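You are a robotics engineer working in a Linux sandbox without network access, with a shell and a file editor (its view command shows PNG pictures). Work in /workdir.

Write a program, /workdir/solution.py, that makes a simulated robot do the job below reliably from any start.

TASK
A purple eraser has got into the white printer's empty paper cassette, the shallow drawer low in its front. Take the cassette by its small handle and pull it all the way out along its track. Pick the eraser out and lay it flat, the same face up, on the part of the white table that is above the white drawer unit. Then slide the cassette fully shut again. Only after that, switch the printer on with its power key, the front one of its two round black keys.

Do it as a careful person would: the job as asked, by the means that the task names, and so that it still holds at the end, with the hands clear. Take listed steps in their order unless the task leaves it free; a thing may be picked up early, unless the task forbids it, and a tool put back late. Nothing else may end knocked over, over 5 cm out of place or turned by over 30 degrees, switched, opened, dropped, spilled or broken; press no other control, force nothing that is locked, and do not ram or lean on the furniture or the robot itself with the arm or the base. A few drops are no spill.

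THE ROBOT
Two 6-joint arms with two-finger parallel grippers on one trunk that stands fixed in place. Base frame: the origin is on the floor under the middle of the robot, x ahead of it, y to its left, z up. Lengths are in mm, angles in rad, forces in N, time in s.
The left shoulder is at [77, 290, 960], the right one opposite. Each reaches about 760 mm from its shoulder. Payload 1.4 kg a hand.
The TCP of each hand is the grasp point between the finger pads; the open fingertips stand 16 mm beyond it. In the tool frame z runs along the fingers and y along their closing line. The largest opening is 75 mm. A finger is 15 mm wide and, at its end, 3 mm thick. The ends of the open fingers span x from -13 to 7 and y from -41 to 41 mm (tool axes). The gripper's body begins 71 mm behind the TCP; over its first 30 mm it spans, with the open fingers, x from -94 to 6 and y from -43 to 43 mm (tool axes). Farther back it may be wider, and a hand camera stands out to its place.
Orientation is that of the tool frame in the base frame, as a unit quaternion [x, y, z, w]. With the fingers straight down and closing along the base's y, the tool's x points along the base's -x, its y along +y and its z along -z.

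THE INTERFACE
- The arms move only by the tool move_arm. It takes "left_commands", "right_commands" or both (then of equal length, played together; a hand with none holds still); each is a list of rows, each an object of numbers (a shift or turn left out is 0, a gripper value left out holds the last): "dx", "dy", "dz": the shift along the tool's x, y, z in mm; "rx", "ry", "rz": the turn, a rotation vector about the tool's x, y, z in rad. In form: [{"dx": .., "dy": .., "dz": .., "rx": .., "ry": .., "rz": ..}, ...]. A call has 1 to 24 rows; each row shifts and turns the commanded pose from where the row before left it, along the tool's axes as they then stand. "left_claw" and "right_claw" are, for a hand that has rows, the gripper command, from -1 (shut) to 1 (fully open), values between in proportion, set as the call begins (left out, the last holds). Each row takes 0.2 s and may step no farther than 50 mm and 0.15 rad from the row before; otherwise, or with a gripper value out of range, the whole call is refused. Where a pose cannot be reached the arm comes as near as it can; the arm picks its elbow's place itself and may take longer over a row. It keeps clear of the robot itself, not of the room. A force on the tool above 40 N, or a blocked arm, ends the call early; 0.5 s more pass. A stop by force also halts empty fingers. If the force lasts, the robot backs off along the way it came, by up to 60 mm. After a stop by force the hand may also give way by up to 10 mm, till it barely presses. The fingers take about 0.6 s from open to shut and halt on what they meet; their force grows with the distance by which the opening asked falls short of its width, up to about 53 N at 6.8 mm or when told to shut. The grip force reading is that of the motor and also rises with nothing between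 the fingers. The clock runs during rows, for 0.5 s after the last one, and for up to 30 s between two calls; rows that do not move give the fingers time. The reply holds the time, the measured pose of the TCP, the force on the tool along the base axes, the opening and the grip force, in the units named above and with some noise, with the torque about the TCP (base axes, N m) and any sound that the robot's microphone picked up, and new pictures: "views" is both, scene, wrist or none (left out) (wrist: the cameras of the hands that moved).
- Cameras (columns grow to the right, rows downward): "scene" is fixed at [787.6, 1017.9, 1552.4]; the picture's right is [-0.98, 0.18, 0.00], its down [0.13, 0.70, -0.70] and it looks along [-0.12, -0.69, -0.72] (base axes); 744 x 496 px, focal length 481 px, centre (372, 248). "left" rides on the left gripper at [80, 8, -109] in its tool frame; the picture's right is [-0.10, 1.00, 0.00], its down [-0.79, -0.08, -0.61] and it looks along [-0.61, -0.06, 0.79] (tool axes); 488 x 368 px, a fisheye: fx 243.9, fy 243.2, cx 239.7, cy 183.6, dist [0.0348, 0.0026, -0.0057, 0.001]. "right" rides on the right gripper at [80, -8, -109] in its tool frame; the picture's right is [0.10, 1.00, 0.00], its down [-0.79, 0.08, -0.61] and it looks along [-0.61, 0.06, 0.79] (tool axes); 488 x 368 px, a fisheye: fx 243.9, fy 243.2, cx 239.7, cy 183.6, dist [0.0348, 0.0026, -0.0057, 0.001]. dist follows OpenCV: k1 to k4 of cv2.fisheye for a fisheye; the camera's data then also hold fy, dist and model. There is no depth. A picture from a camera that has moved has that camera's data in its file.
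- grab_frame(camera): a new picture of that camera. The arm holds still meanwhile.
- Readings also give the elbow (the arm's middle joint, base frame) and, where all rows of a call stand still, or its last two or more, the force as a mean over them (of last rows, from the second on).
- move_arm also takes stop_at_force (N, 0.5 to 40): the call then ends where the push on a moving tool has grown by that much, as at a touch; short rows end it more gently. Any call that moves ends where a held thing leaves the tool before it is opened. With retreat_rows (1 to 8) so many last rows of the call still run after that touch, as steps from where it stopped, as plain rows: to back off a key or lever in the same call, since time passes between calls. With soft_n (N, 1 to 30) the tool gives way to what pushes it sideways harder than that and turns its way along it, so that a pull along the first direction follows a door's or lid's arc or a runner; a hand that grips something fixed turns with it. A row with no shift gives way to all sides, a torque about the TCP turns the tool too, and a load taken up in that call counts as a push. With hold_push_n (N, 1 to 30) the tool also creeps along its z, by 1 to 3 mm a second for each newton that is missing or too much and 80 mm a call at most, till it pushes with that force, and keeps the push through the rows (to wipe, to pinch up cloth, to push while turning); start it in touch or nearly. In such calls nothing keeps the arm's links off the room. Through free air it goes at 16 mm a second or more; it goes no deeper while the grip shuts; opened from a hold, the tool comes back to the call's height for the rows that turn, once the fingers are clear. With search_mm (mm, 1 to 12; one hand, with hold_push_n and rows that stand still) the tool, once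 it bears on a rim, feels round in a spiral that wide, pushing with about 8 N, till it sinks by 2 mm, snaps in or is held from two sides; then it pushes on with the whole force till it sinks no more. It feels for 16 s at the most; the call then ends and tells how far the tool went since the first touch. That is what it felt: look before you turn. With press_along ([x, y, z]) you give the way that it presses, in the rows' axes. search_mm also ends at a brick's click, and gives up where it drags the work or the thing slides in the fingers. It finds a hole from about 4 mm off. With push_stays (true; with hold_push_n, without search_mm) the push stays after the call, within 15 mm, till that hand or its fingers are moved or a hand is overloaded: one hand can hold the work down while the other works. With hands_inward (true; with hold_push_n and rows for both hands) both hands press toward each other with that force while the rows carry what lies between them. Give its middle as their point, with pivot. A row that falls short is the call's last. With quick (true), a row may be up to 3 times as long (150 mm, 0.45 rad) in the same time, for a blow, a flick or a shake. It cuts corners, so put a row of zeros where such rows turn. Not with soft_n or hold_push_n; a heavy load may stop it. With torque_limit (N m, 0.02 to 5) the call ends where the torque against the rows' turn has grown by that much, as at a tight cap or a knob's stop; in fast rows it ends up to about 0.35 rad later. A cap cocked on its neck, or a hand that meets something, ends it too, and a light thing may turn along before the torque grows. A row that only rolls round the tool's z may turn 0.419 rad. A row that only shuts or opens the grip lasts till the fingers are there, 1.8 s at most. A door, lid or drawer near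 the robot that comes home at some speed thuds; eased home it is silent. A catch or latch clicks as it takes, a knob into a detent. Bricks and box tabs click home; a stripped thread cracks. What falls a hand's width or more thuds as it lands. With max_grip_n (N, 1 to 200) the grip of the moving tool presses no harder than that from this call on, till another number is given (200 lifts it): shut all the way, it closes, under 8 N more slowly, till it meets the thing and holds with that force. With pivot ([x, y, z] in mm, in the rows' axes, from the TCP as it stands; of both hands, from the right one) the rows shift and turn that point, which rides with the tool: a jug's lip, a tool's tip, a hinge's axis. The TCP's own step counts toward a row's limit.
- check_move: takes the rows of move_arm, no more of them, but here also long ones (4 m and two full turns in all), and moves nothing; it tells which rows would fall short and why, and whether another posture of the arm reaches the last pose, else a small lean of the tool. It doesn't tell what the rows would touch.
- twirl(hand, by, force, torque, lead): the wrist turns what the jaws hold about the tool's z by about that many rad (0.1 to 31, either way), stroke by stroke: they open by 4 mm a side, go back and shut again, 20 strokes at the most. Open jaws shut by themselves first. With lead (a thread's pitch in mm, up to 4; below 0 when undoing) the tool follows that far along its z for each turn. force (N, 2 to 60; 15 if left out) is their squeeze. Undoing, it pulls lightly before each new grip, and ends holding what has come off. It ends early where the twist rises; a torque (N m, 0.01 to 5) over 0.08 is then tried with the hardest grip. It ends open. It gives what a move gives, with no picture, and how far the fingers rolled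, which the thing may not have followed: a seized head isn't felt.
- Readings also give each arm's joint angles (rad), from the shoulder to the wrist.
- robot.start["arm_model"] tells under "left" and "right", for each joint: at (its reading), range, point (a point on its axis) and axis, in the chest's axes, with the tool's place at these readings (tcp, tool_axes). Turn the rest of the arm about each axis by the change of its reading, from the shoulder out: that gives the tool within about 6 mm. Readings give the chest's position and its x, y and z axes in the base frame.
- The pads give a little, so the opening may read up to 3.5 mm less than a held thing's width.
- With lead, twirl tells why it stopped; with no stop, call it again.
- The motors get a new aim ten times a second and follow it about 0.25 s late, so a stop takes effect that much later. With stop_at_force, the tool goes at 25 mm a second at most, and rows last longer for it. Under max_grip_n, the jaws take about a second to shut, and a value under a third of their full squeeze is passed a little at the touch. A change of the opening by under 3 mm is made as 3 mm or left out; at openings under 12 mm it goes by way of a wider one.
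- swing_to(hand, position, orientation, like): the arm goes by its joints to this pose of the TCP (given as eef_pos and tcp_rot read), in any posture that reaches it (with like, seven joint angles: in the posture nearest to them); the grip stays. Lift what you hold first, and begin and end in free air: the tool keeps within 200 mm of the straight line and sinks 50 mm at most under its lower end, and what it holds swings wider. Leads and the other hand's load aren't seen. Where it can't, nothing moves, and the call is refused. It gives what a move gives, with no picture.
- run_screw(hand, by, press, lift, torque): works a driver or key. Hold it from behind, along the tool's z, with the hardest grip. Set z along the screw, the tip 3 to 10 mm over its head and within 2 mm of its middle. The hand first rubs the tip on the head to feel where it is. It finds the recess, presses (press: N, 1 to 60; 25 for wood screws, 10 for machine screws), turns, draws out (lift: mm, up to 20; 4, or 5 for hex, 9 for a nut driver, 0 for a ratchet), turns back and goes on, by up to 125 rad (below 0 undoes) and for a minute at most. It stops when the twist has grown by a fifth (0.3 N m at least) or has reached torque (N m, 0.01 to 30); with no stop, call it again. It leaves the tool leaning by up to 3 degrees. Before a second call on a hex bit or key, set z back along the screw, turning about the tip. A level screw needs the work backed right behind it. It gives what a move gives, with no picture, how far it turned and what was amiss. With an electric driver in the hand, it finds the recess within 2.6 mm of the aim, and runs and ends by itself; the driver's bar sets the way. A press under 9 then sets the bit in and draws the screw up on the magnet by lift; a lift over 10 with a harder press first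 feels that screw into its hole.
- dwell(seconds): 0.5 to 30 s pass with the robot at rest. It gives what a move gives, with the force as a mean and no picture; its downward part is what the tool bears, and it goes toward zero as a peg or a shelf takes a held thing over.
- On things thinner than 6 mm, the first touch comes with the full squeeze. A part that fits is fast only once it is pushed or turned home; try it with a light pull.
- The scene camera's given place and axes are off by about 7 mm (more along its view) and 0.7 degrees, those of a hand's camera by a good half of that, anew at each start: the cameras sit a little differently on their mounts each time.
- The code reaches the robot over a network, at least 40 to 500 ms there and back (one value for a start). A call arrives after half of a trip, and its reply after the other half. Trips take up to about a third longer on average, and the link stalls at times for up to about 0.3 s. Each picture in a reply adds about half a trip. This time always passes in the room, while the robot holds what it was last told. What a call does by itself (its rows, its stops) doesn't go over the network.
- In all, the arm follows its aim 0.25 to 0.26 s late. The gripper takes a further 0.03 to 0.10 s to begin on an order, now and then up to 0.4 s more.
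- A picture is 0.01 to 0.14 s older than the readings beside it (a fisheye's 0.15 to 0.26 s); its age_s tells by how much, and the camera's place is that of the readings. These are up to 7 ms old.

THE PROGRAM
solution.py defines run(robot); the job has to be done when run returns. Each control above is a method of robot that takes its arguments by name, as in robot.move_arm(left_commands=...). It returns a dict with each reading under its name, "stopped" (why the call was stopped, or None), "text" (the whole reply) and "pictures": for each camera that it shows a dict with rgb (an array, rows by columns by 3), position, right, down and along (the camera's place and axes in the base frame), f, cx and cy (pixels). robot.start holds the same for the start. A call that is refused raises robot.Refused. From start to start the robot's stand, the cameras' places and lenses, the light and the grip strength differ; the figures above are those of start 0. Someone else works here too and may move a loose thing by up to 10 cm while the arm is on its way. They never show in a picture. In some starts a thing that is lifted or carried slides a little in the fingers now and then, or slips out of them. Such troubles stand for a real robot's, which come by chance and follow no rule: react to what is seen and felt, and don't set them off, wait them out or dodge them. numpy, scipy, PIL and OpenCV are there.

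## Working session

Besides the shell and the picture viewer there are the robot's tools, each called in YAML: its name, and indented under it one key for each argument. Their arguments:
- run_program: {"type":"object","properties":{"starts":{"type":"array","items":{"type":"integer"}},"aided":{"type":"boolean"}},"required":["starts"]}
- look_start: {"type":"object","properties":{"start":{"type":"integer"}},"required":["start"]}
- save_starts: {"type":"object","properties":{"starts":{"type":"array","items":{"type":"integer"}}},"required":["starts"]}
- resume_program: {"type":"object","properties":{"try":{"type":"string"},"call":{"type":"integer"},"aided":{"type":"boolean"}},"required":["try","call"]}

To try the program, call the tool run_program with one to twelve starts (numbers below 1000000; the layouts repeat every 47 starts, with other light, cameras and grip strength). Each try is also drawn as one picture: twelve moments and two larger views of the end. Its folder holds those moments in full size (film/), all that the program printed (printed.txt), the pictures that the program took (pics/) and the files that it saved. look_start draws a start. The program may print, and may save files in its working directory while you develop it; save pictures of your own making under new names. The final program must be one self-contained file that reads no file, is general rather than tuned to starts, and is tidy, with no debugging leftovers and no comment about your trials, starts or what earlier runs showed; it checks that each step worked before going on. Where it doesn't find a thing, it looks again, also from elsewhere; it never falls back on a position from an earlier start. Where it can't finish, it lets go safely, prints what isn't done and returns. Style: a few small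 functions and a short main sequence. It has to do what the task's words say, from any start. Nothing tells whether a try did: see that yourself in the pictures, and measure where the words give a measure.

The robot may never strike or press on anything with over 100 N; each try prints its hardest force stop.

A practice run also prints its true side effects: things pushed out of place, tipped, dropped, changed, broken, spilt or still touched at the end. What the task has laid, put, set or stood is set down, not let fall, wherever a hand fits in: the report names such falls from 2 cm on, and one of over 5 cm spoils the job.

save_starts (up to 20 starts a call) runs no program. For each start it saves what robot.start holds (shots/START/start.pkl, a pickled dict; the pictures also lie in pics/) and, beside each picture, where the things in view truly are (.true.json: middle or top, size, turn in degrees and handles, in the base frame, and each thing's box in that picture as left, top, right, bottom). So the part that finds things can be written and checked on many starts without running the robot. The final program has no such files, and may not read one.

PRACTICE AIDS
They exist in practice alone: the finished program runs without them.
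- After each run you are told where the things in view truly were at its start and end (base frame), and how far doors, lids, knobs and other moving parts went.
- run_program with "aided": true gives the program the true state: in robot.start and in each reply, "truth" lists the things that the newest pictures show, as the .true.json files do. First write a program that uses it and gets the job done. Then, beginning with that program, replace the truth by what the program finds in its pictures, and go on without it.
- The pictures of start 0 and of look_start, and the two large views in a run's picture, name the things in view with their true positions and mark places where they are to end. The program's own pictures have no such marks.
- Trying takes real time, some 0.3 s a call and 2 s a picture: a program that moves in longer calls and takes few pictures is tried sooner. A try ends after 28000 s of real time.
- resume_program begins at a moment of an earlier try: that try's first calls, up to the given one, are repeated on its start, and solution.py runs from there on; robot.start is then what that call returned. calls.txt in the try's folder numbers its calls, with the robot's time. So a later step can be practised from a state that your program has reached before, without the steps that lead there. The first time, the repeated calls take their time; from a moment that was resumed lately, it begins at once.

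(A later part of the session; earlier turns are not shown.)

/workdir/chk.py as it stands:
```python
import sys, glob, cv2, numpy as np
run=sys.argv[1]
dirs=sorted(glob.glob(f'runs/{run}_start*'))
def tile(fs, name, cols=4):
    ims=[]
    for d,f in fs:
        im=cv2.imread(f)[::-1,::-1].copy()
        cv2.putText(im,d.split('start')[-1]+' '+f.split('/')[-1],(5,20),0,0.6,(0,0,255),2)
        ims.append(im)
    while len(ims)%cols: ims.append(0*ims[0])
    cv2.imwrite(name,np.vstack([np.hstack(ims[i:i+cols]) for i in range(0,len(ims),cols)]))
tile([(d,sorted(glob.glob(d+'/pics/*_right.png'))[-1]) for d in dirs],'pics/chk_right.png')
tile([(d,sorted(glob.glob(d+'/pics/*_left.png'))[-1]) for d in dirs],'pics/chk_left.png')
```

View /workdir/pics/chk_zoom_022.png

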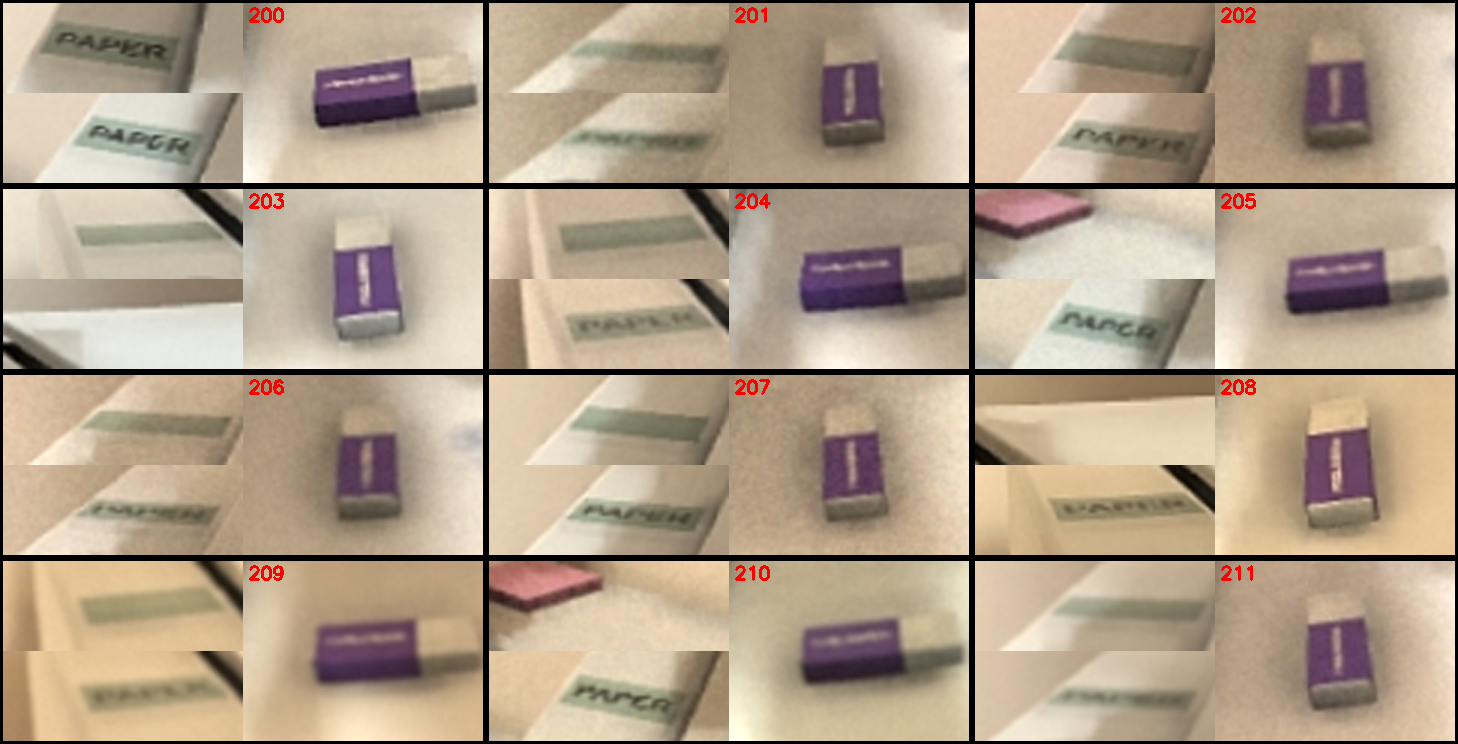

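run_program:
  starts: [3001,3002,3003,3004,3005,41017,52338,77129,130451,268872,514903,903214]

```text
start 3001: the program ran to its end; ended at 247 s after 142 calls; force stops 0; side effects: none; picture: runs/023_start3001/film.png
truly, at the start (base frame, mm): printer paper cassette middle [700.0, -133.0, 770.0], slid to 0.0 (shut 0.0, open 125.0); white table top [700.0, 380.0, 757.0], turned -90.0 degrees; printer power key middle [674.0, -25.0, 817.0], slid to -0.0 (shut 0.0, open 2.0); hole punch lever middle [660.0, 162.0, 815.0], turned to -0.0 degrees (shut 0.0, open 16.0)
truly, at the end (base frame, mm): printer paper cassette middle [700.0, -133.0, 770.0], slid to 0.2 (shut 0.0, open 125.0); eraser middle [629.0, 404.0, 763.0], turned 0.0 degrees; white table top [700.0, 380.0, 757.0], turned -90.0 degrees; printer power key middle [674.0, -25.0, 817.0], slid to -0.0 (shut 0.0, open 2.0); roll end cap middle [532.0, -552.0, 908.0], turned -90.0 degrees; roll end cap middle [534.0, -604.0, 909.0], turned -90.0 degrees; hole punch lever middle [660.0, 162.0, 815.0], turned to -0.0 degrees (shut 0.0, open 16.0); hole punch middle [670.0, 160.0, 776.0], turned -100.0 degrees; printer lid middle [733.0, -270.0, 842.0], turned to -0.0 degrees (shut 0.0, open 85.0); roll end cap middle [531.0, -686.0, 917.0], turned -90.0 degrees; glitter gold vinyl roll middle [696.0, -552.0, 908.0], turned -90.0 degrees
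truly, parts that move: printer paper cassette slides from 0 (shut) to 125 (open) mm: 0 at the start, 0 to 125 on the way, 0.2 at the end; printer power key slides from 0 (shut) to 2 (open) mm: -0 at the start, -0 to 0.7 on the way, -0 at the end; hole punch lever turns from 0 (shut) to 16 (open) degrees: -0 at the start, -0 to -0 on the way, -0 at the end; printer print key slides from 0 (shut) to 2 (open) mm: -0 at the start, -0 to -0 on the way, -0 at the end; stapler arm turns from 0 (shut) to 9 (open) degrees: -0 at the start, -0 to -0 on the way, -0 at the end; printer lid turns from 0 (shut) to 85 (open) degrees: -0 at the start, -0 to -0 on the way, -0 at the end; top white drawer unit drawer slides from 0 (shut) to 265 (open) mm: 0 at the start, 0 to 0 on the way, 0 at the end; swatch book cover turns from 0 (shut) to 180 (open) degrees: -0 at the start, -0 to -0 on the way, -0 at the end

start 3002: the program ran to its end; ended at 183 s after 128 calls; force stops 0; side effects: none; picture: runs/023_start3002/film.png
truly, at the start (base frame, mm): printer paper cassette middle [700.0, -133.0, 770.0], slid to 0.0 (shut 0.0, open 125.0); white table top [700.0, 380.0, 757.0], turned -90.0 degrees; printer power key middle [674.0, -25.0, 817.0], slid to -0.0 (shut 0.0, open 2.0); hole punch lever middle [660.0, 162.0, 815.0], turned to -0.0 degrees (shut 0.0, open 16.0); hole punch middle [670.0, 160.0, 776.0], turned -100.0 degrees; printer print key middle [714.0, -25.0, 831.0], slid to -0.0 (shut 0.0, open 2.0)
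truly, at the end (base frame, mm): printer paper cassette middle [700.0, -133.0, 770.0], slid to 0.1 (shut 0.0, open 125.0); eraser middle [630.0, 407.0, 763.0], turned 0.0 degrees; white table top [700.0, 380.0, 757.0], turned -90.0 degrees; printer power key middle [674.0, -25.0, 817.0], slid to -0.0 (shut 0.0, open 2.0); roll end cap middle [532.0, -552.0, 908.0], turned -90.0 degrees; roll end cap middle [534.0, -604.0, 909.0], turned -90.0 degrees; hole punch lever middle [660.0, 162.0, 815.0], turned to -0.0 degrees (shut 0.0, open 16.0); hole punch middle [670.0, 160.0, 776.0], turned -100.0 degrees; printer lid middle [734.0, -270.0, 842.0], turned to -0.0 degrees (shut 0.0, open 85.0); roll end cap middle [531.0, -686.0, 917.0], turned -90.0 degrees; glitter gold vinyl roll middle [696.0, -552.0, 908.0], turned -90.0 degrees
truly, parts that move: printer paper cassette slides from 0 (shut) to 125 (open) mm: 0 at the start, 0 to 125 on the way, 0.1 at the end; printer power key slides from 0 (shut) to 2 (open) mm: -0 at the start, -0 to 0.3 on the way, -0 at the end; hole punch lever turns from 0 (shut) to 16 (open) degrees: -0 at the start, -0 to -0 on the way, -0 at the end; printer print key slides from 0 (shut) to 2 (open) mm: -0 at the start, -0 to -0 on the way, -0 at the end; stapler arm turns from 0 (shut) to 9 (open) degrees: -0 at the start, -0 to -0 on the way, -0 at the end; printer lid turns from 0 (shut) to 85 (open) degrees: -0 at the start, -0 to -0 on the way, -0 at the end; top white drawer unit drawer slides from 0 (shut) to 265 (open) mm: 0 at the start, 0 to 0 on the way, 0 at the end; swatch book cover turns from 0 (shut) to 180 (open) degrees: -0 at the start, -0 to -0 on the way, -0 at the end

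start 3003: the program ran to its end; ended at 241 s after 189 calls; force stops 0; side effects: none; picture: runs/023_start3003/film.png
truly, at the start (base frame, mm): printer paper cassette middle [700.0, -133.0, 770.0], slid to 0.0 (shut 0.0, open 125.0); white table top [700.0, 380.0, 757.0], turned -90.0 degrees; printer power key middle [674.0, -25.0, 817.0], slid to -0.0 (shut 0.0, open 2.0)
truly, at the end (base frame, mm): printer paper cassette middle [700.0, -133.0, 770.0], slid to 0.1 (shut 0.0, open 125.0); eraser middle [626.0, 417.0, 763.0], turned -179.0 degrees; white table top [700.0, 380.0, 757.0], turned -90.0 degrees; printer power key middle [674.0, -25.0, 817.0], slid to -0.0 (shut 0.0, open 2.0); roll end cap middle [532.0, -552.0, 908.0], turned -90.0 degrees; roll end cap middle [534.0, -604.0, 909.0], turned -90.0 degrees; hole punch lever middle [660.0, 162.0, 815.0], turned to -0.0 degrees (shut 0.0, open 16.0); printer lid middle [734.0, -270.0, 842.0], turned to -0.0 degrees (shut 0.0, open 85.0); hole punch middle [670.0, 160.0, 776.0], turned -100.0 degrees; roll end cap middle [531.0, -686.0, 917.0], turned -90.0 degrees; glitter gold vinyl roll middle [696.0, -552.0, 908.0], turned -90.0 degrees
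truly, parts that move: printer paper cassette slides from 0 (shut) to 125 (open) mm: 0 at the start, 0 to 125 on the way, 0.1 at the end; printer power key slides from 0 (shut) to 2 (open) mm: -0 at the start, -0 to 1 on the way, -0 at the end; hole punch lever turns from 0 (shut) to 16 (open) degrees: -0 at the start, -0 to -0 on the way, -0 at the end; printer print key slides from 0 (shut) to 2 (open) mm: -0 at the start, -0 to -0 on the way, -0 at the end; stapler arm turns from 0 (shut) to 9 (open) degrees: -0 at the start, -0 to -0 on the way, -0 at the end; printer lid turns from 0 (shut) to 85 (open) degrees: -0 at the start, -0 to -0 on the way, -0 at the end; top white drawer unit drawer slides from 0 (shut) to 265 (open) mm: 0 at the start, 0 to 0 on the way, 0 at the end; swatch book cover turns from 0 (shut) to 180 (open) degrees: -0 at the start, -0 to -0 on the way, -0 at the end

start 3004: the program ran to its end; ended at 263 s after 160 calls; force stops 0; side effects: none; picture: runs/023_start3004/film.png
truly, at the start (base frame, mm): printer paper cassette middle [700.0, -133.0, 770.0], slid to 0.0 (shut 0.0, open 125.0); white table top [700.0, 380.0, 757.0], turned -90.0 degrees; printer power key middle [674.0, -25.0, 817.0], slid to -0.0 (shut 0.0, open 2.0); hole punch lever middle [660.0, 162.0, 815.0], turned to -0.0 degrees (shut 0.0, open 16.0); hole punch middle [670.0, 160.0, 776.0], turned -100.0 degrees; printer print key middle [714.0, -25.0, 831.0], slid to -0.0 (shut 0.0, open 2.0)
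truly, at the end (base frame, mm): printer paper cassette middle [699.0, -133.0, 770.0], slid to 0.3 (shut 0.0, open 125.0); eraser middle [628.0, 401.0, 763.0], turned 1.0 degrees; white table top [700.0, 380.0, 757.0], turned -90.0 degrees; printer power key middle [674.0, -25.0, 817.0], slid to -0.0 (shut 0.0, open 2.0); roll end cap middle [532.0, -552.0, 908.0], turned -90.0 degrees; roll end cap middle [534.0, -604.0, 909.0], turned -90.0 degrees; hole punch lever middle [660.0, 162.0, 815.0], turned to -0.0 degrees (shut 0.0, open 16.0); printer lid middle [733.0, -270.0, 842.0], turned to -0.0 degrees (shut 0.0, open 85.0); hole punch middle [670.0, 160.0, 776.0], turned -100.0 degrees; roll end cap middle [531.0, -686.0, 917.0], turned -90.0 degrees; glitter gold vinyl roll middle [696.0, -552.0, 908.0], turned -90.0 degrees
truly, parts that move: printer paper cassette slides from 0 (shut) to 125 (open) mm: 0 at the start, 0 to 125 on the way, 0.3 at the end; printer power key slides from 0 (shut) to 2 (open) mm: -0 at the start, -0 to 0.6 on the way, -0 at the end; hole punch lever turns from 0 (shut) to 16 (open) degrees: -0 at the start, -0 to -0 on the way, -0 at the end; printer print key slides from 0 (shut) to 2 (open) mm: -0 at the start, -0 to -0 on the way, -0 at the end; stapler arm turns from 0 (shut) to 9 (open) degrees: -0 at the start, -0 to -0 on the way, -0 at the end; printer lid turns from 0 (shut) to 85 (open) degrees: -0 at the start, -0 to -0 on the way, -0 at the end; top white drawer unit drawer slides from 0 (shut) to 265 (open) mm: 0 at the start, 0 to 0 on the way, 0 at the end; swatch book cover turns from 0 (shut) to 180 (open) degrees: -0 at the start, -0 to -0 on the way, -0 at the end

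start 3005: the program ran to its end; ended at 232 s after 138 calls; force stops 0; side effects: none; picture: runs/023_start3005/film.png
truly, at the start (base frame, mm): printer paper cassette middle [700.0, -133.0, 770.0], slid to 0.0 (shut 0.0, open 125.0); white table top [700.0, 380.0, 757.0], turned -90.0 degrees; printer power key middle [674.0, -25.0, 817.0], slid to -0.0 (shut 0.0, open 2.0); roll end cap middle [532.0, -552.0, 908.0], turned -90.0 degrees; printer lid middle [734.0, -270.0, 842.0], turned to -0.0 degrees (shut 0.0, open 85.0); hole punch lever middle [660.0, 162.0, 815.0], turned to -0.0 degrees (shut 0.0, open 16.0); roll end cap middle [534.0, -604.0, 909.0], turned -90.0 degrees
truly, at the end (base frame, mm): printer paper cassette middle [699.0, -133.0, 770.0], slid to 0.1 (shut 0.0, open 125.0); eraser middle [631.0, 406.0, 763.0], turned 1.0 degrees; white table top [700.0, 380.0, 757.0], turned -90.0 degrees; printer power key middle [674.0, -25.0, 817.0], slid to -0.0 (shut 0.0, open 2.0); roll end cap middle [532.0, -552.0, 908.0], turned -90.0 degrees; roll end cap middle [534.0, -604.0, 909.0], turned -90.0 degrees; hole punch lever middle [660.0, 162.0, 815.0], turned to -0.0 degrees (shut 0.0, open 16.0); hole punch middle [670.0, 160.0, 776.0], turned -100.0 degrees; printer lid middle [733.0, -270.0, 842.0], turned to -0.0 degrees (shut 0.0, open 85.0); roll end cap middle [531.0, -686.0, 917.0], turned -90.0 degrees; glitter gold vinyl roll middle [696.0, -552.0, 908.0], turned -90.0 degrees
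truly, parts that move: printer paper cassette slides from 0 (shut) to 125 (open) mm: 0 at the start, 0 to 125 on the way, 0.1 at the end; printer power key slides from 0 (shut) to 2 (open) mm: -0 at the start, -0 to 0.5 on the way, -0 at the end; printer lid turns from 0 (shut) to 85 (open) degrees: -0 at the start, -0 to -0 on the way, -0 at the end; hole punch lever turns from 0 (shut) to 16 (open) degrees: -0 at the start, -0 to -0 on the way, -0 at the end; printer print key slides from 0 (shut) to 2 (open) mm: -0 at the start, -0 to -0 on the way, -0 at the end; stapler arm turns from 0 (shut) to 9 (open) degrees: -0 at the start, -0 to -0 on the way, -0 at the end; top white drawer unit drawer slides from 0 (shut) to 265 (open) mm: 0 at the start, 0 to 0 on the way, 0 at the end; swatch book cover turns from 0 (shut) to 180 (open) degrees: -0 at the start, -0 to -0 on the way, -0 at the end

start 41017: the program ran to its end; ended at 217 s after 150 calls; force stops 0; side effects: none; picture: runs/023_start41017/film.png
truly, at the start (base frame, mm): printer paper cassette middle [750.0, -133.0, 770.0], slid to 0.0 (shut 0.0, open 125.0); white table top [750.0, 380.0, 757.0], turned -90.0 degrees; printer power key middle [724.0, -25.0, 817.0], slid to -0.0 (shut 0.0, open 2.0)
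truly, at the end (base frame, mm): printer paper cassette middle [627.0, -133.0, 770.0], slid to 121.9 (shut 0.0, open 125.0); eraser middle [607.0, -133.0, 775.0], turned -90.0 degrees; white table top [750.0, 380.0, 757.0], turned -90.0 degrees; printer power key middle [723.0, -26.0, 817.0], slid to -0.0 (shut 0.0, open 2.0); roll end cap middle [582.0, -552.0, 908.0], turned -90.0 degrees; roll end cap middle [584.0, -604.0, 909.0], turned -90.0 degrees; hole punch lever middle [710.0, 162.0, 815.0], turned to -0.0 degrees (shut 0.0, open 16.0)
truly, parts that move: printer paper cassette slides from 0 (shut) to 125 (open) mm: 0 at the start, 0 to 125 on the way, 121.9 at the end; printer power key slides from 0 (shut) to 2 (open) mm: -0 at the start, -0 to -0 on the way, -0 at the end; hole punch lever turns from 0 (shut) to 16 (open) degrees: -0 at the start, -0 to -0 on the way, -0 at the end; printer print key slides from 0 (shut) to 2 (open) mm: -0 at the start, -0 to -0 on the way, -0 at the end; stapler arm turns from 0 (shut) to 9 (open) degrees: -0 at the start, -0 to -0 on the way, -0 at the end; printer lid turns from 0 (shut) to 85 (open) degrees: -0 at the start, -0 to -0 on the way, -0 at the end; top white drawer unit drawer slides from 0 (shut) to 265 (open) mm: 0 at the start, 0 to 0 on the way, 0 at the end; swatch book cover turns from 0 (shut) to 180 (open) degrees: -0 at the start, -0 to -0 on the way, -0 at the end
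Stopped because the cassette stands 3 mm short of its stop. Not done: lay the eraser on the table, shut the cassette, switch the printer on

start 52338: the program ran to its end; ended at 214 s after 139 calls; force stops 0; side effects: none; picture: runs/023_start52338/film.png
truly, at the start (base frame, mm): printer paper cassette middle [650.0, -133.0, 770.0], slid to 0.0 (shut 0.0, open 125.0); white table top [650.0, 380.0, 757.0], turned -90.0 degrees; printer power key middle [624.0, -25.0, 817.0], slid to -0.0 (shut 0.0, open 2.0); roll end cap middle [482.0, -552.0, 908.0], turned -90.0 degrees; hole punch lever middle [610.0, 162.0, 815.0], turned to -0.0 degrees (shut 0.0, open 16.0); printer lid middle [684.0, -270.0, 842.0], turned to -0.0 degrees (shut 0.0, open 85.0); roll end cap middle [484.0, -604.0, 909.0], turned -90.0 degrees; printer print key middle [664.0, -25.0, 831.0], slid to -0.0 (shut 0.0, open 2.0); hole punch middle [620.0, 160.0, 776.0], turned -100.0 degrees; transfer printer middle [695.0, -244.0, 813.0], turned -90.0 degrees
truly, at the end (base frame, mm): printer paper cassette middle [650.0, -133.0, 770.0], slid to 0.1 (shut 0.0, open 125.0); eraser middle [574.0, 405.0, 763.0], turned -89.0 degrees; white table top [650.0, 380.0, 757.0], turned -90.0 degrees; printer power key middle [624.0, -25.0, 817.0], slid to -0.0 (shut 0.0, open 2.0); roll end cap middle [482.0, -552.0, 908.0], turned -90.0 degrees; hole punch lever middle [610.0, 162.0, 815.0], turned to -0.0 degrees (shut 0.0, open 16.0); roll end cap middle [484.0, -604.0, 909.0], turned -90.0 degrees; hole punch middle [620.0, 160.0, 776.0], turned -100.0 degrees; printer lid middle [684.0, -270.0, 842.0], turned to -0.0 degrees (shut 0.0, open 85.0); stapler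 arm middle [700.0, 348.0, 798.0], turned to -0.0 degrees (shut 0.0, open 9.0); glitter gold vinyl roll middle [646.0, -552.0, 908.0], turned -90.0 degrees; stapler middle [700.0, 350.0, 773.0], turned -82.0 degrees; pale vinyl roll middle [663.0, -551.0, 965.0], turned -90.0 degrees; roll end cap middle [481.0, -686.0, 917.0], turned -90.0 degrees; transfer printer middle [695.0, -244.0, 813.0], turned -90.0 degrees; pearl vinyl roll middle [668.0, -552.0, 1018.0], turned -90.0 degrees
truly, parts that move: printer paper cassette slides from 0 (shut) to 125 (open) mm: 0 at the start, 0 to 125 on the way, 0.1 at the end; printer power key slides from 0 (shut) to 2 (open) mm: -0 at the start, -0 to 0.9 on the way, -0 at the end; hole punch lever turns from 0 (shut) to 16 (open) degrees: -0 at the start, -0 to -0 on the way, -0 at the end; printer lid turns from 0 (shut) to 85 (open) degrees: -0 at the start, -0 to -0 on the way, -0 at the end; printer print key slides from 0 (shut) to 2 (open) mm: -0 at the start, -0 to -0 on the way, -0 at the end; stapler arm turns from 0 (shut) to 9 (open) degrees: -0 at the start, -0 to -0 on the way, -0 at the end; top white drawer unit drawer slides from 0 (shut) to 265 (open) mm: 0 at the start, 0 to 0 on the way, 0 at the end; swatch book cover turns from 0 (shut) to 180 (open) degrees: -0 at the start, -0 to -0 on the way, -0 at the end

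start 77129: the program ran to its end; ended at 188 s after 135 calls; force stops 0; side effects: none; picture: runs/023_start77129/film.png
truly, at the start (base frame, mm): printer paper cassette middle [650.0, -133.0, 770.0], slid to 0.0 (shut 0.0, open 125.0); white table top [650.0, 380.0, 757.0], turned -90.0 degrees; printer power key middle [624.0, -25.0, 817.0], slid to -0.0 (shut 0.0, open 2.0); hole punch lever middle [610.0, 162.0, 815.0], turned to -0.0 degrees (shut 0.0, open 16.0); hole punch middle [620.0, 160.0, 776.0], turned -100.0 degrees; printer print key middle [664.0, -25.0, 831.0], slid to -0.0 (shut 0.0, open 2.0); printer lid middle [684.0, -270.0, 842.0], turned to -0.0 degrees (shut 0.0, open 85.0); roll end cap middle [482.0, -552.0, 908.0], turned -90.0 degrees
truly, at the end (base frame, mm): printer paper cassette middle [650.0, -133.0, 770.0], slid to 0.2 (shut 0.0, open 125.0); eraser middle [576.0, 397.0, 763.0], turned -90.0 degrees; white table top [650.0, 380.0, 757.0], turned -90.0 degrees; printer power key middle [624.0, -25.0, 817.0], slid to -0.0 (shut 0.0, open 2.0); roll end cap middle [482.0, -552.0, 908.0], turned -90.0 degrees; roll end cap middle [484.0, -604.0, 909.0], turned -90.0 degrees; hole punch lever middle [610.0, 162.0, 815.0], turned to -0.0 degrees (shut 0.0, open 16.0); printer lid middle [684.0, -270.0, 842.0], turned to -0.0 degrees (shut 0.0, open 85.0); hole punch middle [620.0, 160.0, 776.0], turned -100.0 degrees; glitter gold vinyl roll middle [646.0, -552.0, 908.0], turned -90.0 degrees; stapler arm middle [700.0, 348.0, 798.0], turned to -0.0 degrees (shut 0.0, open 9.0); pale vinyl roll middle [663.0, -551.0, 965.0], turned -90.0 degrees; roll end cap middle [481.0, -686.0, 917.0], turned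 -90.0 degrees; transfer printer middle [695.0, -244.0, 813.0], turned -90.0 degrees; pearl vinyl roll middle [668.0, -552.0, 1018.0], turned -90.0 degrees; stapler middle [700.0, 350.0, 773.0], turned -82.0 degrees
truly, parts that move: printer paper cassette slides from 0 (shut) to 125 (open) mm: 0 at the start, 0 to 125 on the way, 0.2 at the end; printer power key slides from 0 (shut) to 2 (open) mm: -0 at the start, -0 to 0.5 on the way, -0 at the end; hole punch lever turns from 0 (shut) to 16 (open) degrees: -0 at the start, -0 to -0 on the way, -0 at the end; printer print key slides from 0 (shut) to 2 (open) mm: -0 at the start, -0 to -0 on the way, -0 at the end; printer lid turns from 0 (shut) to 85 (open) degrees: -0 at the start, -0 to -0 on the way, -0 at the end; stapler arm turns from 0 (shut) to 9 (open) degrees: -0 at the start, -0 to -0 on the way, -0 at the end; top white drawer unit drawer slides from 0 (shut) to 265 (open) mm: 0 at the start, 0 to 0 on the way, 0 at the end; swatch book cover turns from 0 (shut) to 180 (open) degrees: -0 at the start, -0 to -0 on the way, -0 at the end

start 130451: the program ran to its end; ended at 240 s after 170 calls; force stops 0; side effects: none; picture: runs/023_start130451/film.png
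truly, at the start (base frame, mm): printer paper cassette middle [700.0, -83.0, 770.0], slid to 0.0 (shut 0.0, open 125.0); white table top [700.0, 430.0, 757.0], turned -90.0 degrees; printer power key middle [674.0, 25.0, 817.0], slid to -0.0 (shut 0.0, open 2.0); hole punch lever middle [660.0, 212.0, 815.0], turned to -0.0 degrees (shut 0.0, open 16.0); roll end cap middle [532.0, -502.0, 908.0], turned -90.0 degrees; hole punch middle [670.0, 210.0, 776.0], turned -100.0 degrees
truly, at the end (base frame, mm): printer paper cassette middle [700.0, -83.0, 770.0], slid to 0.1 (shut 0.0, open 125.0); eraser middle [627.0, 480.0, 763.0], turned -90.0 degrees; white table top [700.0, 430.0, 757.0], turned -90.0 degrees; printer power key middle [674.0, 25.0, 817.0], slid to -0.0 (shut 0.0, open 2.0); roll end cap middle [532.0, -502.0, 908.0], turned -90.0 degrees; roll end cap middle [534.0, -554.0, 909.0], turned -90.0 degrees; hole punch lever middle [660.0, 212.0, 815.0], turned to -0.0 degrees (shut 0.0, open 16.0); roll end cap middle [531.0, -636.0, 917.0], turned -90.0 degrees; hole punch middle [670.0, 210.0, 776.0], turned -100.0 degrees; roll end cap middle [529.0, -641.0, 857.0], turned -90.0 degrees; glitter gold vinyl roll middle [696.0, -502.0, 908.0], turned -90.0 degrees; printer lid middle [733.0, -220.0, 842.0], turned to -0.0 degrees (shut 0.0, open 85.0); pale vinyl roll middle [713.0, -501.0, 965.0], turned -90.0 degrees; pearl vinyl roll middle [718.0, -502.0, 1018.0], turned -90.0 degrees; roll end cap middle [532.0, -690.0, 973.0], turned -90.0 degrees; matt red vinyl roll middle [708.0, -505.0, 851.0], turned -90.0 degrees
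truly, parts that move: printer paper cassette slides from 0 (shut) to 125 (open) mm: 0 at the start, 0 to 125 on the way, 0.1 at the end; printer power key slides from 0 (shut) to 2 (open) mm: -0 at the start, -0 to 1.2 on the way, -0 at the end; hole punch lever turns from 0 (shut) to 16 (open) degrees: -0 at the start, -0 to -0 on the way, -0 at the end; printer print key slides from 0 (shut) to 2 (open) mm: -0 at the start, -0 to -0 on the way, -0 at the end; stapler arm turns from 0 (shut) to 9 (open) degrees: -0 at the start, -0 to -0 on the way, -0 at the end; printer lid turns from 0 (shut) to 85 (open) degrees: -0 at the start, -0 to -0 on the way, -0 at the end; top white drawer unit drawer slides from 0 (shut) to 265 (open) mm: 0 at the start, 0 to 0 on the way, 0 at the end; swatch book cover turns from 0 (shut) to 180 (open) degrees: -0 at the start, -0 to -0 on the way, -0 at the end

start 268872: the program ran to its end; ended at 405 s after 233 calls; force stops 0; side effects: none; picture: runs/023_start268872/film.png
truly, at the start (base frame, mm): printer paper cassette middle [650.0, -133.0, 770.0], slid to 0.0 (shut 0.0, open 125.0); white table top [650.0, 380.0, 757.0], turned -90.0 degrees; printer power key middle [624.0, -25.0, 817.0], slid to -0.0 (shut 0.0, open 2.0); hole punch lever middle [610.0, 162.0, 815.0], turned to -0.0 degrees (shut 0.0, open 16.0); hole punch middle [620.0, 160.0, 776.0], turned -100.0 degrees; roll end cap middle [482.0, -552.0, 908.0], turned -90.0 degrees; printer lid middle [684.0, -270.0, 842.0], turned to -0.0 degrees (shut 0.0, open 85.0); printer print key middle [664.0, -25.0, 831.0], slid to -0.0 (shut 0.0, open 2.0); roll end cap middle [484.0, -604.0, 909.0], turned -90.0 degrees; transfer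 printer middle [695.0, -244.0, 813.0], turned -90.0 degrees
truly, at the end (base frame, mm): printer paper cassette middle [650.0, -133.0, 770.0], slid to 0.0 (shut 0.0, open 125.0); eraser middle [573.0, 403.0, 763.0], turned -88.0 degrees; white table top [650.0, 380.0, 757.0], turned -90.0 degrees; printer power key middle [624.0, -25.0, 817.0], slid to -0.0 (shut 0.0, open 2.0); roll end cap middle [482.0, -552.0, 908.0], turned -90.0 degrees; hole punch lever middle [610.0, 162.0, 815.0], turned to -0.0 degrees (shut 0.0, open 16.0); roll end cap middle [484.0, -604.0, 909.0], turned -90.0 degrees; printer lid middle [684.0, -270.0, 842.0], turned to -0.0 degrees (shut 0.0, open 85.0); hole punch middle [620.0, 160.0, 776.0], turned -100.0 degrees; stapler arm middle [700.0, 348.0, 798.0], turned to -0.0 degrees (shut 0.0, open 9.0); glitter gold vinyl roll middle [646.0, -552.0, 908.0], turned -90.0 degrees; stapler middle [700.0, 350.0, 773.0], turned -82.0 degrees; pale vinyl roll middle [663.0, -551.0, 965.0], turned -90.0 degrees; transfer printer middle [695.0, -244.0, 813.0], turned -90.0 degrees; roll end cap middle [481.0, -686.0, 917.0], turned -90.0 degrees; pearl vinyl roll middle [668.0, -552.0, 1018.0], turned -90.0 degrees
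truly, parts that move: printer paper cassette slides from 0 (shut) to 125 (open) mm: 0 at the start, 0 to 125 on the way, 0 at the end; printer power key slides from 0 (shut) to 2 (open) mm: -0 at the start, -0 to 0.7 on the way, -0 at the end; hole punch lever turns from 0 (shut) to 16 (open) degrees: -0 at the start, -0 to -0 on the way, -0 at the end; printer lid turns from 0 (shut) to 85 (open) degrees: -0 at the start, -0 to -0 on the way, -0 at the end; printer print key slides from 0 (shut) to 2 (open) mm: -0 at the start, -0 to -0 on the way, -0 at the end; stapler arm turns from 0 (shut) to 9 (open) degrees: -0 at the start, -0 to -0 on the way, -0 at the end; top white drawer unit drawer slides from 0 (shut) to 265 (open) mm: 0 at the start, 0 to 0 on the way, 0 at the end; swatch book cover turns from 0 (shut) to 180 (open) degrees: -0 at the start, -0 to -0 on the way, -0 at the end

start 514903: the program ran to its end; ended at 283 s after 187 calls; force stops 0; side effects: none; picture: runs/023_start514903/film.png
truly, at the start (base frame, mm): printer paper cassette middle [750.0, -133.0, 770.0], slid to 0.0 (shut 0.0, open 125.0); white table top [750.0, 380.0, 757.0], turned -90.0 degrees; printer power key middle [724.0, -25.0, 817.0], slid to -0.0 (shut 0.0, open 2.0); roll end cap middle [582.0, -552.0, 908.0], turned -90.0 degrees; roll end cap middle [584.0, -604.0, 909.0], turned -90.0 degrees; roll end cap middle [581.0, -686.0, 917.0], turned -90.0 degrees; roll end cap middle [579.0, -691.0, 857.0], turned -90.0 degrees; roll end cap middle [582.0, -740.0, 973.0], turned -90.0 degrees; roll end cap middle [592.0, -744.0, 1027.0], turned -90.0 degrees
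truly, at the end (base frame, mm): printer paper cassette middle [750.0, -133.0, 770.0], slid to 0.0 (shut 0.0, open 125.0); eraser middle [677.0, 410.0, 763.0], turned 0.0 degrees; white table top [750.0, 380.0, 757.0], turned -90.0 degrees; printer power key middle [724.0, -25.0, 817.0], slid to -0.0 (shut 0.0, open 2.0); roll end cap middle [582.0, -552.0, 908.0], turned -90.0 degrees; roll end cap middle [584.0, -604.0, 909.0], turned -90.0 degrees; hole punch lever middle [710.0, 162.0, 815.0], turned to -0.0 degrees (shut 0.0, open 16.0)
truly, parts that move: printer paper cassette slides from 0 (shut) to 125 (open) mm: 0 at the start, 0 to 125 on the way, 0 at the end; printer power key slides from 0 (shut) to 2 (open) mm: -0 at the start, -0 to 0.2 on the way, -0 at the end; hole punch lever turns from 0 (shut) to 16 (open) degrees: -0 at the start, -0 to -0 on the way, -0 at the end; printer print key slides from 0 (shut) to 2 (open) mm: -0 at the start, -0 to -0 on the way, -0 at the end; stapler arm turns from 0 (shut) to 9 (open) degrees: -0 at the start, -0 to -0 on the way, -0 at the end; printer lid turns from 0 (shut) to 85 (open) degrees: -0 at the start, -0 to -0 on the way, -0 at the end; top white drawer unit drawer slides from 0 (shut) to 265 (open) mm: 0 at the start, 0 to 0 on the way, 0 at the end; swatch book cover turns from 0 (shut) to 180 (open) degrees: -0 at the start, -0 to -0 on the way, -0 at the end

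start 903214: the program ran to its end; ended at 258 s after 192 calls; force stops 0; side effects: none; picture: runs/023_start903214/film.png
truly, at the start (base frame, mm): printer paper cassette middle [750.0, -83.0, 770.0], slid to 0.0 (shut 0.0, open 125.0); white table top [750.0, 430.0, 757.0], turned -90.0 degrees; printer power key middle [724.0, 25.0, 817.0], slid to -0.0 (shut 0.0, open 2.0); hole punch lever middle [710.0, 212.0, 815.0], turned to -0.0 degrees (shut 0.0, open 16.0)
truly, at the end (base frame, mm): printer paper cassette middle [750.0, -83.0, 770.0], slid to 0.1 (shut 0.0, open 125.0); eraser middle [675.0, 479.0, 763.0], turned 0.0 degrees; white table top [750.0, 430.0, 757.0], turned -90.0 degrees; printer power key middle [724.0, 25.0, 817.0], slid to -0.0 (shut 0.0, open 2.0); roll end cap middle [582.0, -502.0, 908.0], turned -90.0 degrees; roll end cap middle [584.0, -554.0, 909.0], turned -90.0 degrees; hole punch lever middle [710.0, 212.0, 815.0], turned to -0.0 degrees (shut 0.0, open 16.0); roll end cap middle [581.0, -636.0, 917.0], turned -90.0 degrees; roll end cap middle [579.0, -641.0, 857.0], turned -90.0 degrees; hole punch middle [720.0, 210.0, 776.0], turned -100.0 degrees
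truly, parts that move: printer paper cassette slides from 0 (shut) to 125 (open) mm: 0 at the start, 0 to 125 on the way, 0.1 at the end; printer power key slides from 0 (shut) to 2 (open) mm: -0 at the start, -0 to 0.1 on the way, -0 at the end; hole punch lever turns from 0 (shut) to 16 (open) degrees: -0 at the start, -0 to -0 on the way, -0 at the end; printer print key slides from 0 (shut) to 2 (open) mm: -0 at the start, -0 to -0 on the way, -0 at the end; printer lid turns from 0 (shut) to 85 (open) degrees: -0 at the start, -0 to -0 on the way, -0 at the end; stapler arm turns from 0 (shut) to 9 (open) degrees: -0 at the start, -0 to -0 on the way, -0 at the end; top white drawer unit drawer slides from 0 (shut) to 265 (open) mm: 0 at the start, 0 to 0 on the way, 0 at the end; swatch book cover turns from 0 (shut) to 180 (open) degrees: -0 at the start, -0 to -0 on the way, -0 at the end
```

```bash
cd /workdir && cmp solution.py runs/023_start41017/solution.py && echo same; cat runs/023_start41017/calls.txt | cut -c1-200; ls runs/023_start41017/pics | grep png | tr '\n' ' '; python chk2.py 023; python chk.py 023
```

```text
same
1 2.2 s move_arm
2 3.0 s move_arm
3 5.0 s move_arm
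4 7.2 s move_arm
5 8.0 s move_arm
6 11.4 s move_arm
7 12.2 s move_arm
8 16.8 s move_arm
9 18.0 s move_arm
10 18.8 s move_arm
11 20.9 s move_arm
12 21.7 s move_arm
13 23.1 s move_arm
14 23.8 s move_arm
15 25.3 s move_arm
16 26.1 s move_arm
17 28.3 s move_arm
18 31.7 s move_arm
19 32.7 s move_arm
20 33.5 s move_arm
21 34.8 s move_arm
22 35.6 s move_arm
23 37.2 s move_arm
24 38.5 s move_arm
25 39.4 s move_arm
26 40.3 s move_arm
27 42.1 s move_arm
28 45.5 s move_arm
29 46.5 s move_arm
30 47.5 s move_arm
31 48.5 s move_arm
32 49.5 s move_arm
33 50.5 s move_arm
34 51.3 s move_arm
35 53.1 s move_arm
36 54.5 s move_arm
37 55.3 s move_arm
38 56.1 s move_arm
39 58.3 s move_arm
40 61.9 s move_arm
41 64.8 s move_arm
42 65.6 s move_arm
43 70.2 s move_arm
44 73.7 s move_arm
45 74.7 s move_arm
46 75.5 s move_arm
47 76.7 s move_arm
48 77.4 s move_arm
49 79.0 s move_arm
50 80.0 s move_arm
51 81.0 s move_arm
52 82.0 s move_arm
53 83.8 s move_arm
54 84.6 s move_arm
55 85.6 s move_arm
56 86.3 s move_arm
57 88.2 s move_arm
58 89.5 s move_arm
59 90.5 s move_arm
60 91.3 s move_arm
61 93.5 s move_arm
62 94.3 s move_arm
63 98.0 s move_arm
64 100.6 s move_arm
65 101.4 s move_arm
66 105.9 s move_arm
67 109.3 s move_arm
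68 110.8 s move_arm
69 111.7 s move_arm
70 112.9 s move_arm
71 113.7 s move_arm
72 115.3 s move_arm
73 116.5 s move_arm
74 117.5 s move_arm
75 118.5 s move_arm
76 120.3 s move_arm
77 121.1 s move_arm
78 122.1 s move_arm
79 122.8 s move_arm
80 124.6 s move_arm
81 126.0 s move_arm
82 127.0 s move_arm
83 127.8 s move_arm
84 130.1 s move_arm
85 133.7 s move_arm
86 136.3 s move_arm
87 137.1 s move_arm
88 141.5 s move_arm
89 144.9 s move_arm
90 145.9 s move_arm
91 146.7 s move_arm
92 147.8 s move_arm
93 148.6 s move_arm
94 150.0 s move_arm
95 151.2 s move_arm
96 152.2 s move_arm
97 153.2 s move_arm
98 155.0 s move_arm
99 155.7 s move_arm
100 156.7 s move_arm
101 157.5 s move_arm
102 159.3 s move_arm
103 160.7 s move_arm
104 161.7 s move_arm
105 162.5 s move_arm
106 163.7 s move_arm
107 164.4 s move_arm
108 166.2 s move_arm
109 167.2 s move_arm
110 168.2 s move_arm
111 169.2 s move_arm
112 171.0 s move_arm
113 171.8 s move_arm
114 172.8 s move_arm
115 173.6 s move_arm
116 175.3 s move_arm
117 176.8 s move_arm
118 177.5 s move_arm
119 178.3 s move_arm
120 179.5 s move_arm
121 180.3 s move_arm
122 182.0 s move_arm
123 183.0 s move_arm
124 184.0 s move_arm
125 185.0 s move_arm
126 186.8 s move_arm
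127 187.6 s move_arm
128 188.6 s move_arm
129 189.4 s move_arm
130 191.2 s move_arm
131 192.6 s move_arm
132 193.6 s move_arm
133 194.4 s move_arm
134 195.5 s move_arm
135 196.3 s move_arm
136 198.1 s move_arm
137 199.3 s move_arm
138 200.2 s move_arm
139 201.2 s move_arm
140 203.0 s move_arm
141 203.8 s move_arm
142 204.8 s move_arm
143 205.6 s move_arm
144 207.4 s move_arm
145 208.8 s move_arm
146 209.8 s move_arm
147 210.6 s move_arm
148 211.8 s move_arm
149 213.6 s move_arm
150 217.2 s move_arm
000_left.png 000_right.png 000_scene.png 002_left.png 006_right.png 008_right.png 012_left.png 014_left.png 017_left.png 019_left.png 024_right.png 027_right.png 046_right.png 052_left.png 057_right.png 060_right.png 074_right.png 081_left.png 086_right.png 089_right.png 103_right.png 108_left.png 113_right.png 115_right.png 129_right.png 131_right.png 145_right.png 147_right.png 160_right.png 162_right.png 176_right.png 
```

View /workdir/runs/023_start41017/film.png

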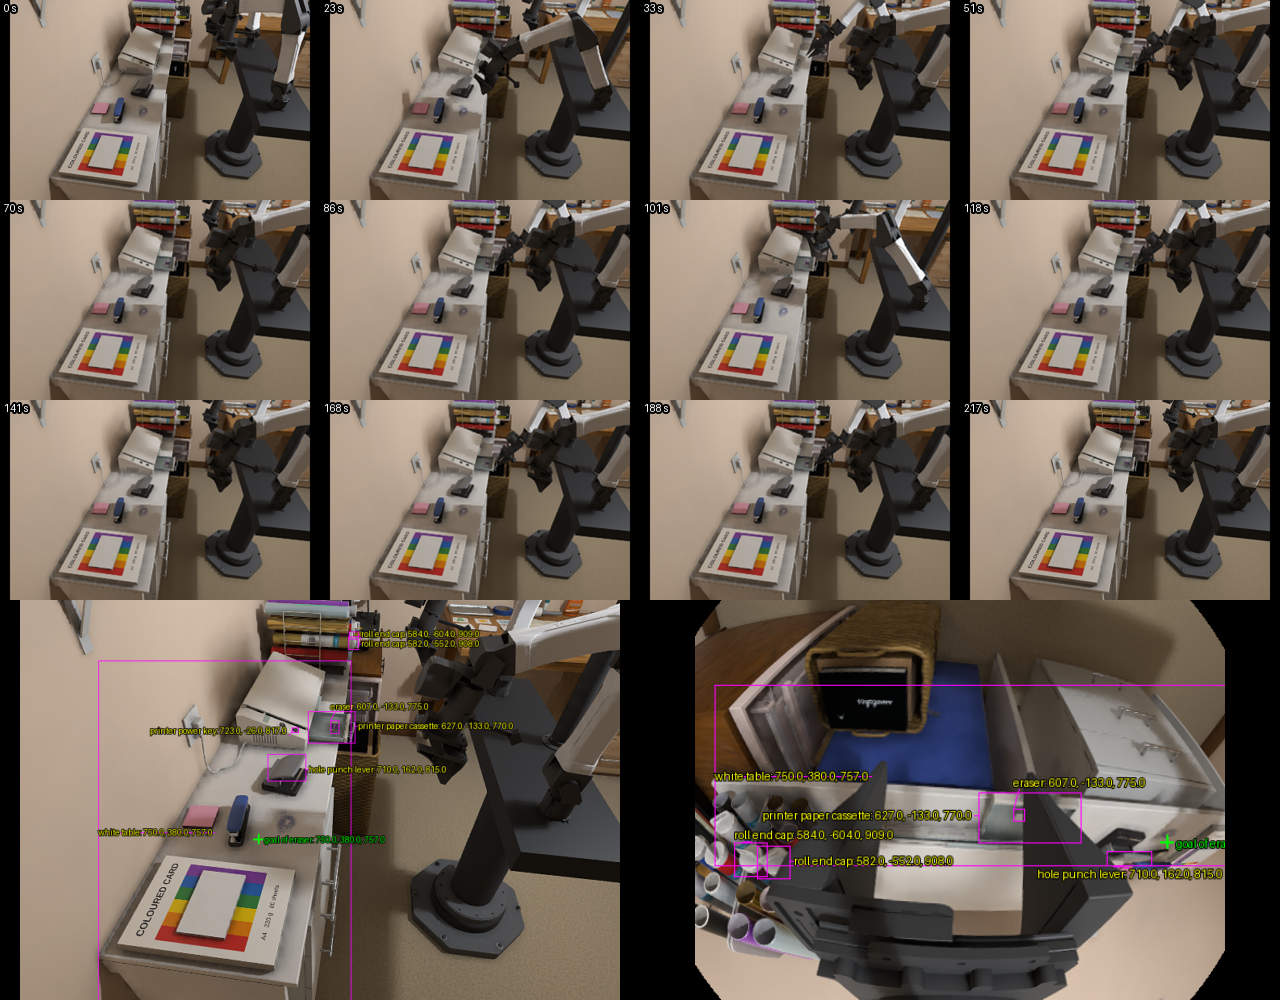

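```bash
cd /workdir && cp solution.py solution_v22.py && cat build.sh && cat src/z_dev.py && cat sm.py ed.py && ls . src
```

```text
#!/bin/sh
cat src/a_model.py src/b_vision.py src/c_eraser.py src/d_hand.py src/e_plan.py src/f_job.py > core.py
if [ "$1" = final ]; then cp core.py solution.py; else cat core.py src/z_dev.py $1 > solution.py; fi
python3 -m py_compile solution.py && wc -l solution.py


# ---- development logging
import pickle, sys, time, traceback
np.set_printoptions(precision=1, suppress=True, linewidth=200)
_LOG = open("dev.txt", "w"); _PICS = []
def _say(*a): print(*a, file=_LOG, flush=True)
_send, _look, _find, _plan, _run, _loc, _lit, _unit, _press = Hand.send, Hand.look, find_eraser, plan_move, run, View.locate, display_tone, find_drawer_unit, plan_press
_init = Trouble.__init__
def _tr(self, *a): _say("   TROUBLE", *a); print("trouble:", *a); _init(self, *a)
Trouble.__init__ = _tr
def _who():
    f = sys._getframe(2); names = []
    while f and f.f_code.co_name != "run":
        if f.f_code.co_name not in ("<genexpr>", "<lambda>", "shift", "move", "send", "look", "views", "rise"): names.append(f.f_code.co_name)
        f = f.f_back
    return "<".join([n for n in names if n != "hover"][:2])
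def send(self, rows, opening=None, **o):
    before, A = self.position, self.read_pose()[1]
    try: _send(self, rows, opening, **o)
    finally:
        r = self.reply; p = self.position
        if "views" not in o:
            cmd = A @ np.sum([[w.get(k, 0) for k in ("dx", "dy", "dz")] for w in rows], 0)
            _say(r["t"], self.side[0], _who(), "cmd", cmd, "got", p - before, "at", p, "F", np.round(r[self.side + "_contact_force"]), "w", self.opening, r[self.side + "_grip_force"], "el", r[self.side + "_joint angles"][3], r["stopped"] or "", r.get("heard", ""))
def locate(self):
    x0 = self.x.copy(); f = _loc(self); ok = self.located
    _say("   LOOK", len(_PICS), ok, round(f.score, 0), round(f.share, 2), "x", f.x[:3], np.degrees(f.x[3:6]), round(f.x[6], 1), "moved", (f.x - x0)[:3], np.degrees((f.x - x0)[3:6]))
    _PICS.append(dict(read=self.read_pose, mount=self.mount, x0=x0, x=f.x, ok=ok, score=f.score, share=f.share))
    return ok
def look(self, slide):
    v = _look(self, slide)
    _PICS[-1].update(side=self.side, pic=self.reply["pictures"][self.side], w=self.opening, who=_who(), truth=self.reply.get("truth"))
    return v
def find_eraser(view):
    e = _find(view); _say("   ERASER", e); return e
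def display_tone(view):
    e = _lit(view); _say("   LIT", round(float(e), 3)); return e
def find_drawer_unit(view):
    e = _unit(view); _say("   UNIT", e); return e
_fm = fit_mount
def fit_mount(*a):
    f = _fm(*a); _say("   MOUNT", round(f.share, 2), f.x[0]); return f
def plan_move(*a):
    t = time.process_time(); g = _plan(*a)
    _say("   PLAN", a[2].foot[:2].round(), round(a[2].yaw), *((g[0].hand.side, np.array(g[0][1:]).round(), "to", g[1][:2].round()) if g else ["swing"]), "%.0fs" % (time.process_time() - t)); return g
def plan_press(*a):
    g = _press(*a); _say("   PRESS", g[0].side, g[1][0], round(np.degrees(np.arccos(-g[1][1][2, 2])))); return g
Hand.send, Hand.look, View.locate = send, look, locate
def run(robot):
    try:
        _run(robot)
    except Exception:
        _say(traceback.format_exc()); print(traceback.format_exc()[-400:])
    pickle.dump(_PICS, open("looks.pkl", "wb"))
import sys,re,glob,pickle,numpy as np
for run in sys.argv[1:]:
    T=open(run+'/dev.txt').read().split('\n'); o=[]
    L=pickle.load(open(run+'/looks.pkl','rb'))
    o.append('M'+'/'.join(l.split()[1] for l in T if 'MOUNT' in l))
    o.append('looks %d fail %d minsc %.0f'%(len(L),sum(not d['ok'] for d in L),min([d['score'] for d in L if d['ok']] or [0])))
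    for l in T:
        if 'PLAN' in l or 'PRESS' in l: o.append(re.sub(r'\s+',' ',l.replace('PLAN','').replace('PRESS','K')).replace('. ',' ').strip())
        if 'LIT' in l: o.append(l.split()[1])
        if 'TROUBLE' in l or 'Error' in l: o.append(l.strip()[:90])
        if 'ERASER None' in l: o.append('noER')
        if l.endswith('click') or l.endswith('thud'): o.append(l.split()[-1]+':'+l.split()[2][:7])
    z=[float(re.search(r'at \[\s*(\S+)\s+(\S+)\s+([\d.]+)',l).group(3)) for l in T if ' l glide' in l]
    if z: o.append('carry z '+' '.join('%.0f'%v for v in z))
    print(run[5:],' | '.join(o))
def sub(path, old, new):
    path='src/'+path; s=open(path).read(); assert s.count(old)==1,(path,old,s.count(old)); open(path,'w').write(s.replace(old,new))
def between(path, start, end, new):
    path='src/'+path; s=open(path).read(); assert s.count(start)==1,(path,start,s.count(start)); i=s.index(start); j=s.index(end,i+1) if end else len(s); open(path,'w').write(s[:i]+new+s[j:])
.:
__pycache__
ba.py
ba0.py
build.sh
chk.py
chk2.py
core.py
data.py
ed.py
er_new.pkl
er_new2.pkl
er_new3.pkl
er_old.pkl
explib.py
fing.py
fitall.py
fr.py
geo.py
heat.py
jo.py
kin.py
lg.sh
model.pkl
mounts.pkl
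ov.py
pics
poses.pkl
runs
sheet.py
shots
sm.py
solution.py
solution_v22.py
src
src_v1
start0
t2.py
t_cov.py
t_disp.py
t_er.py
t_er2.py
t_er_all.py
t_fr.py
t_fr2.py
t_heat.py
t_loc.py
t_map.py
t_mount.py
t_ov.py
t_plan.py
t_reach.py
t_show.py
t_sl.py
t_unit.py
t_vis.py
tab.py
trk.py
x_drag.py
x_probe.py
x_slip.py
x_stage.py

src:
a_model.py
b_vision.py
c_eraser.py
d_hand.py
e_plan.py
f_job.py
z_dev.py
```

View /workdir/pics/chk_zoom_023.png

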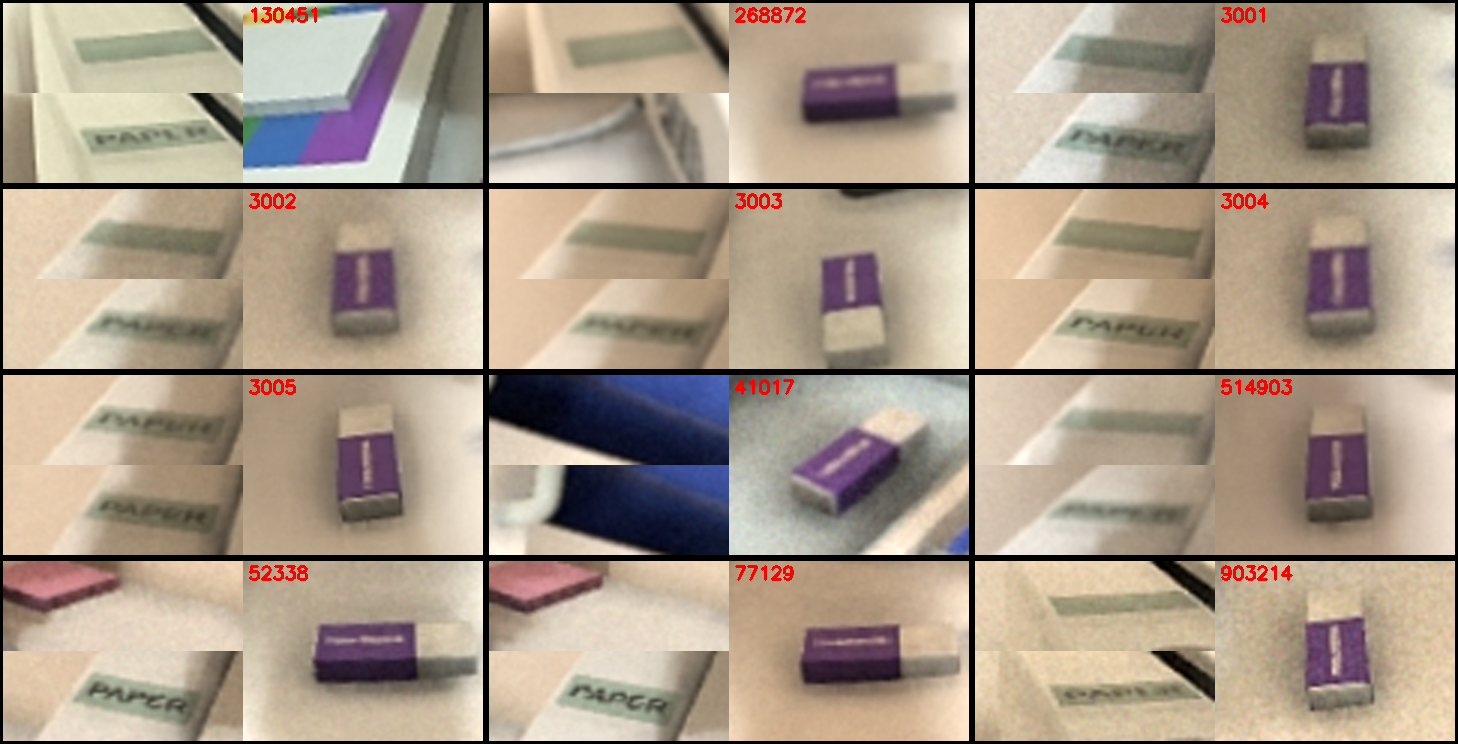

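```bash
cd /workdir && ./build.sh && cmp core.py solution_v22.py && echo core-same
```

```text
1137 solution.py
core-same
```

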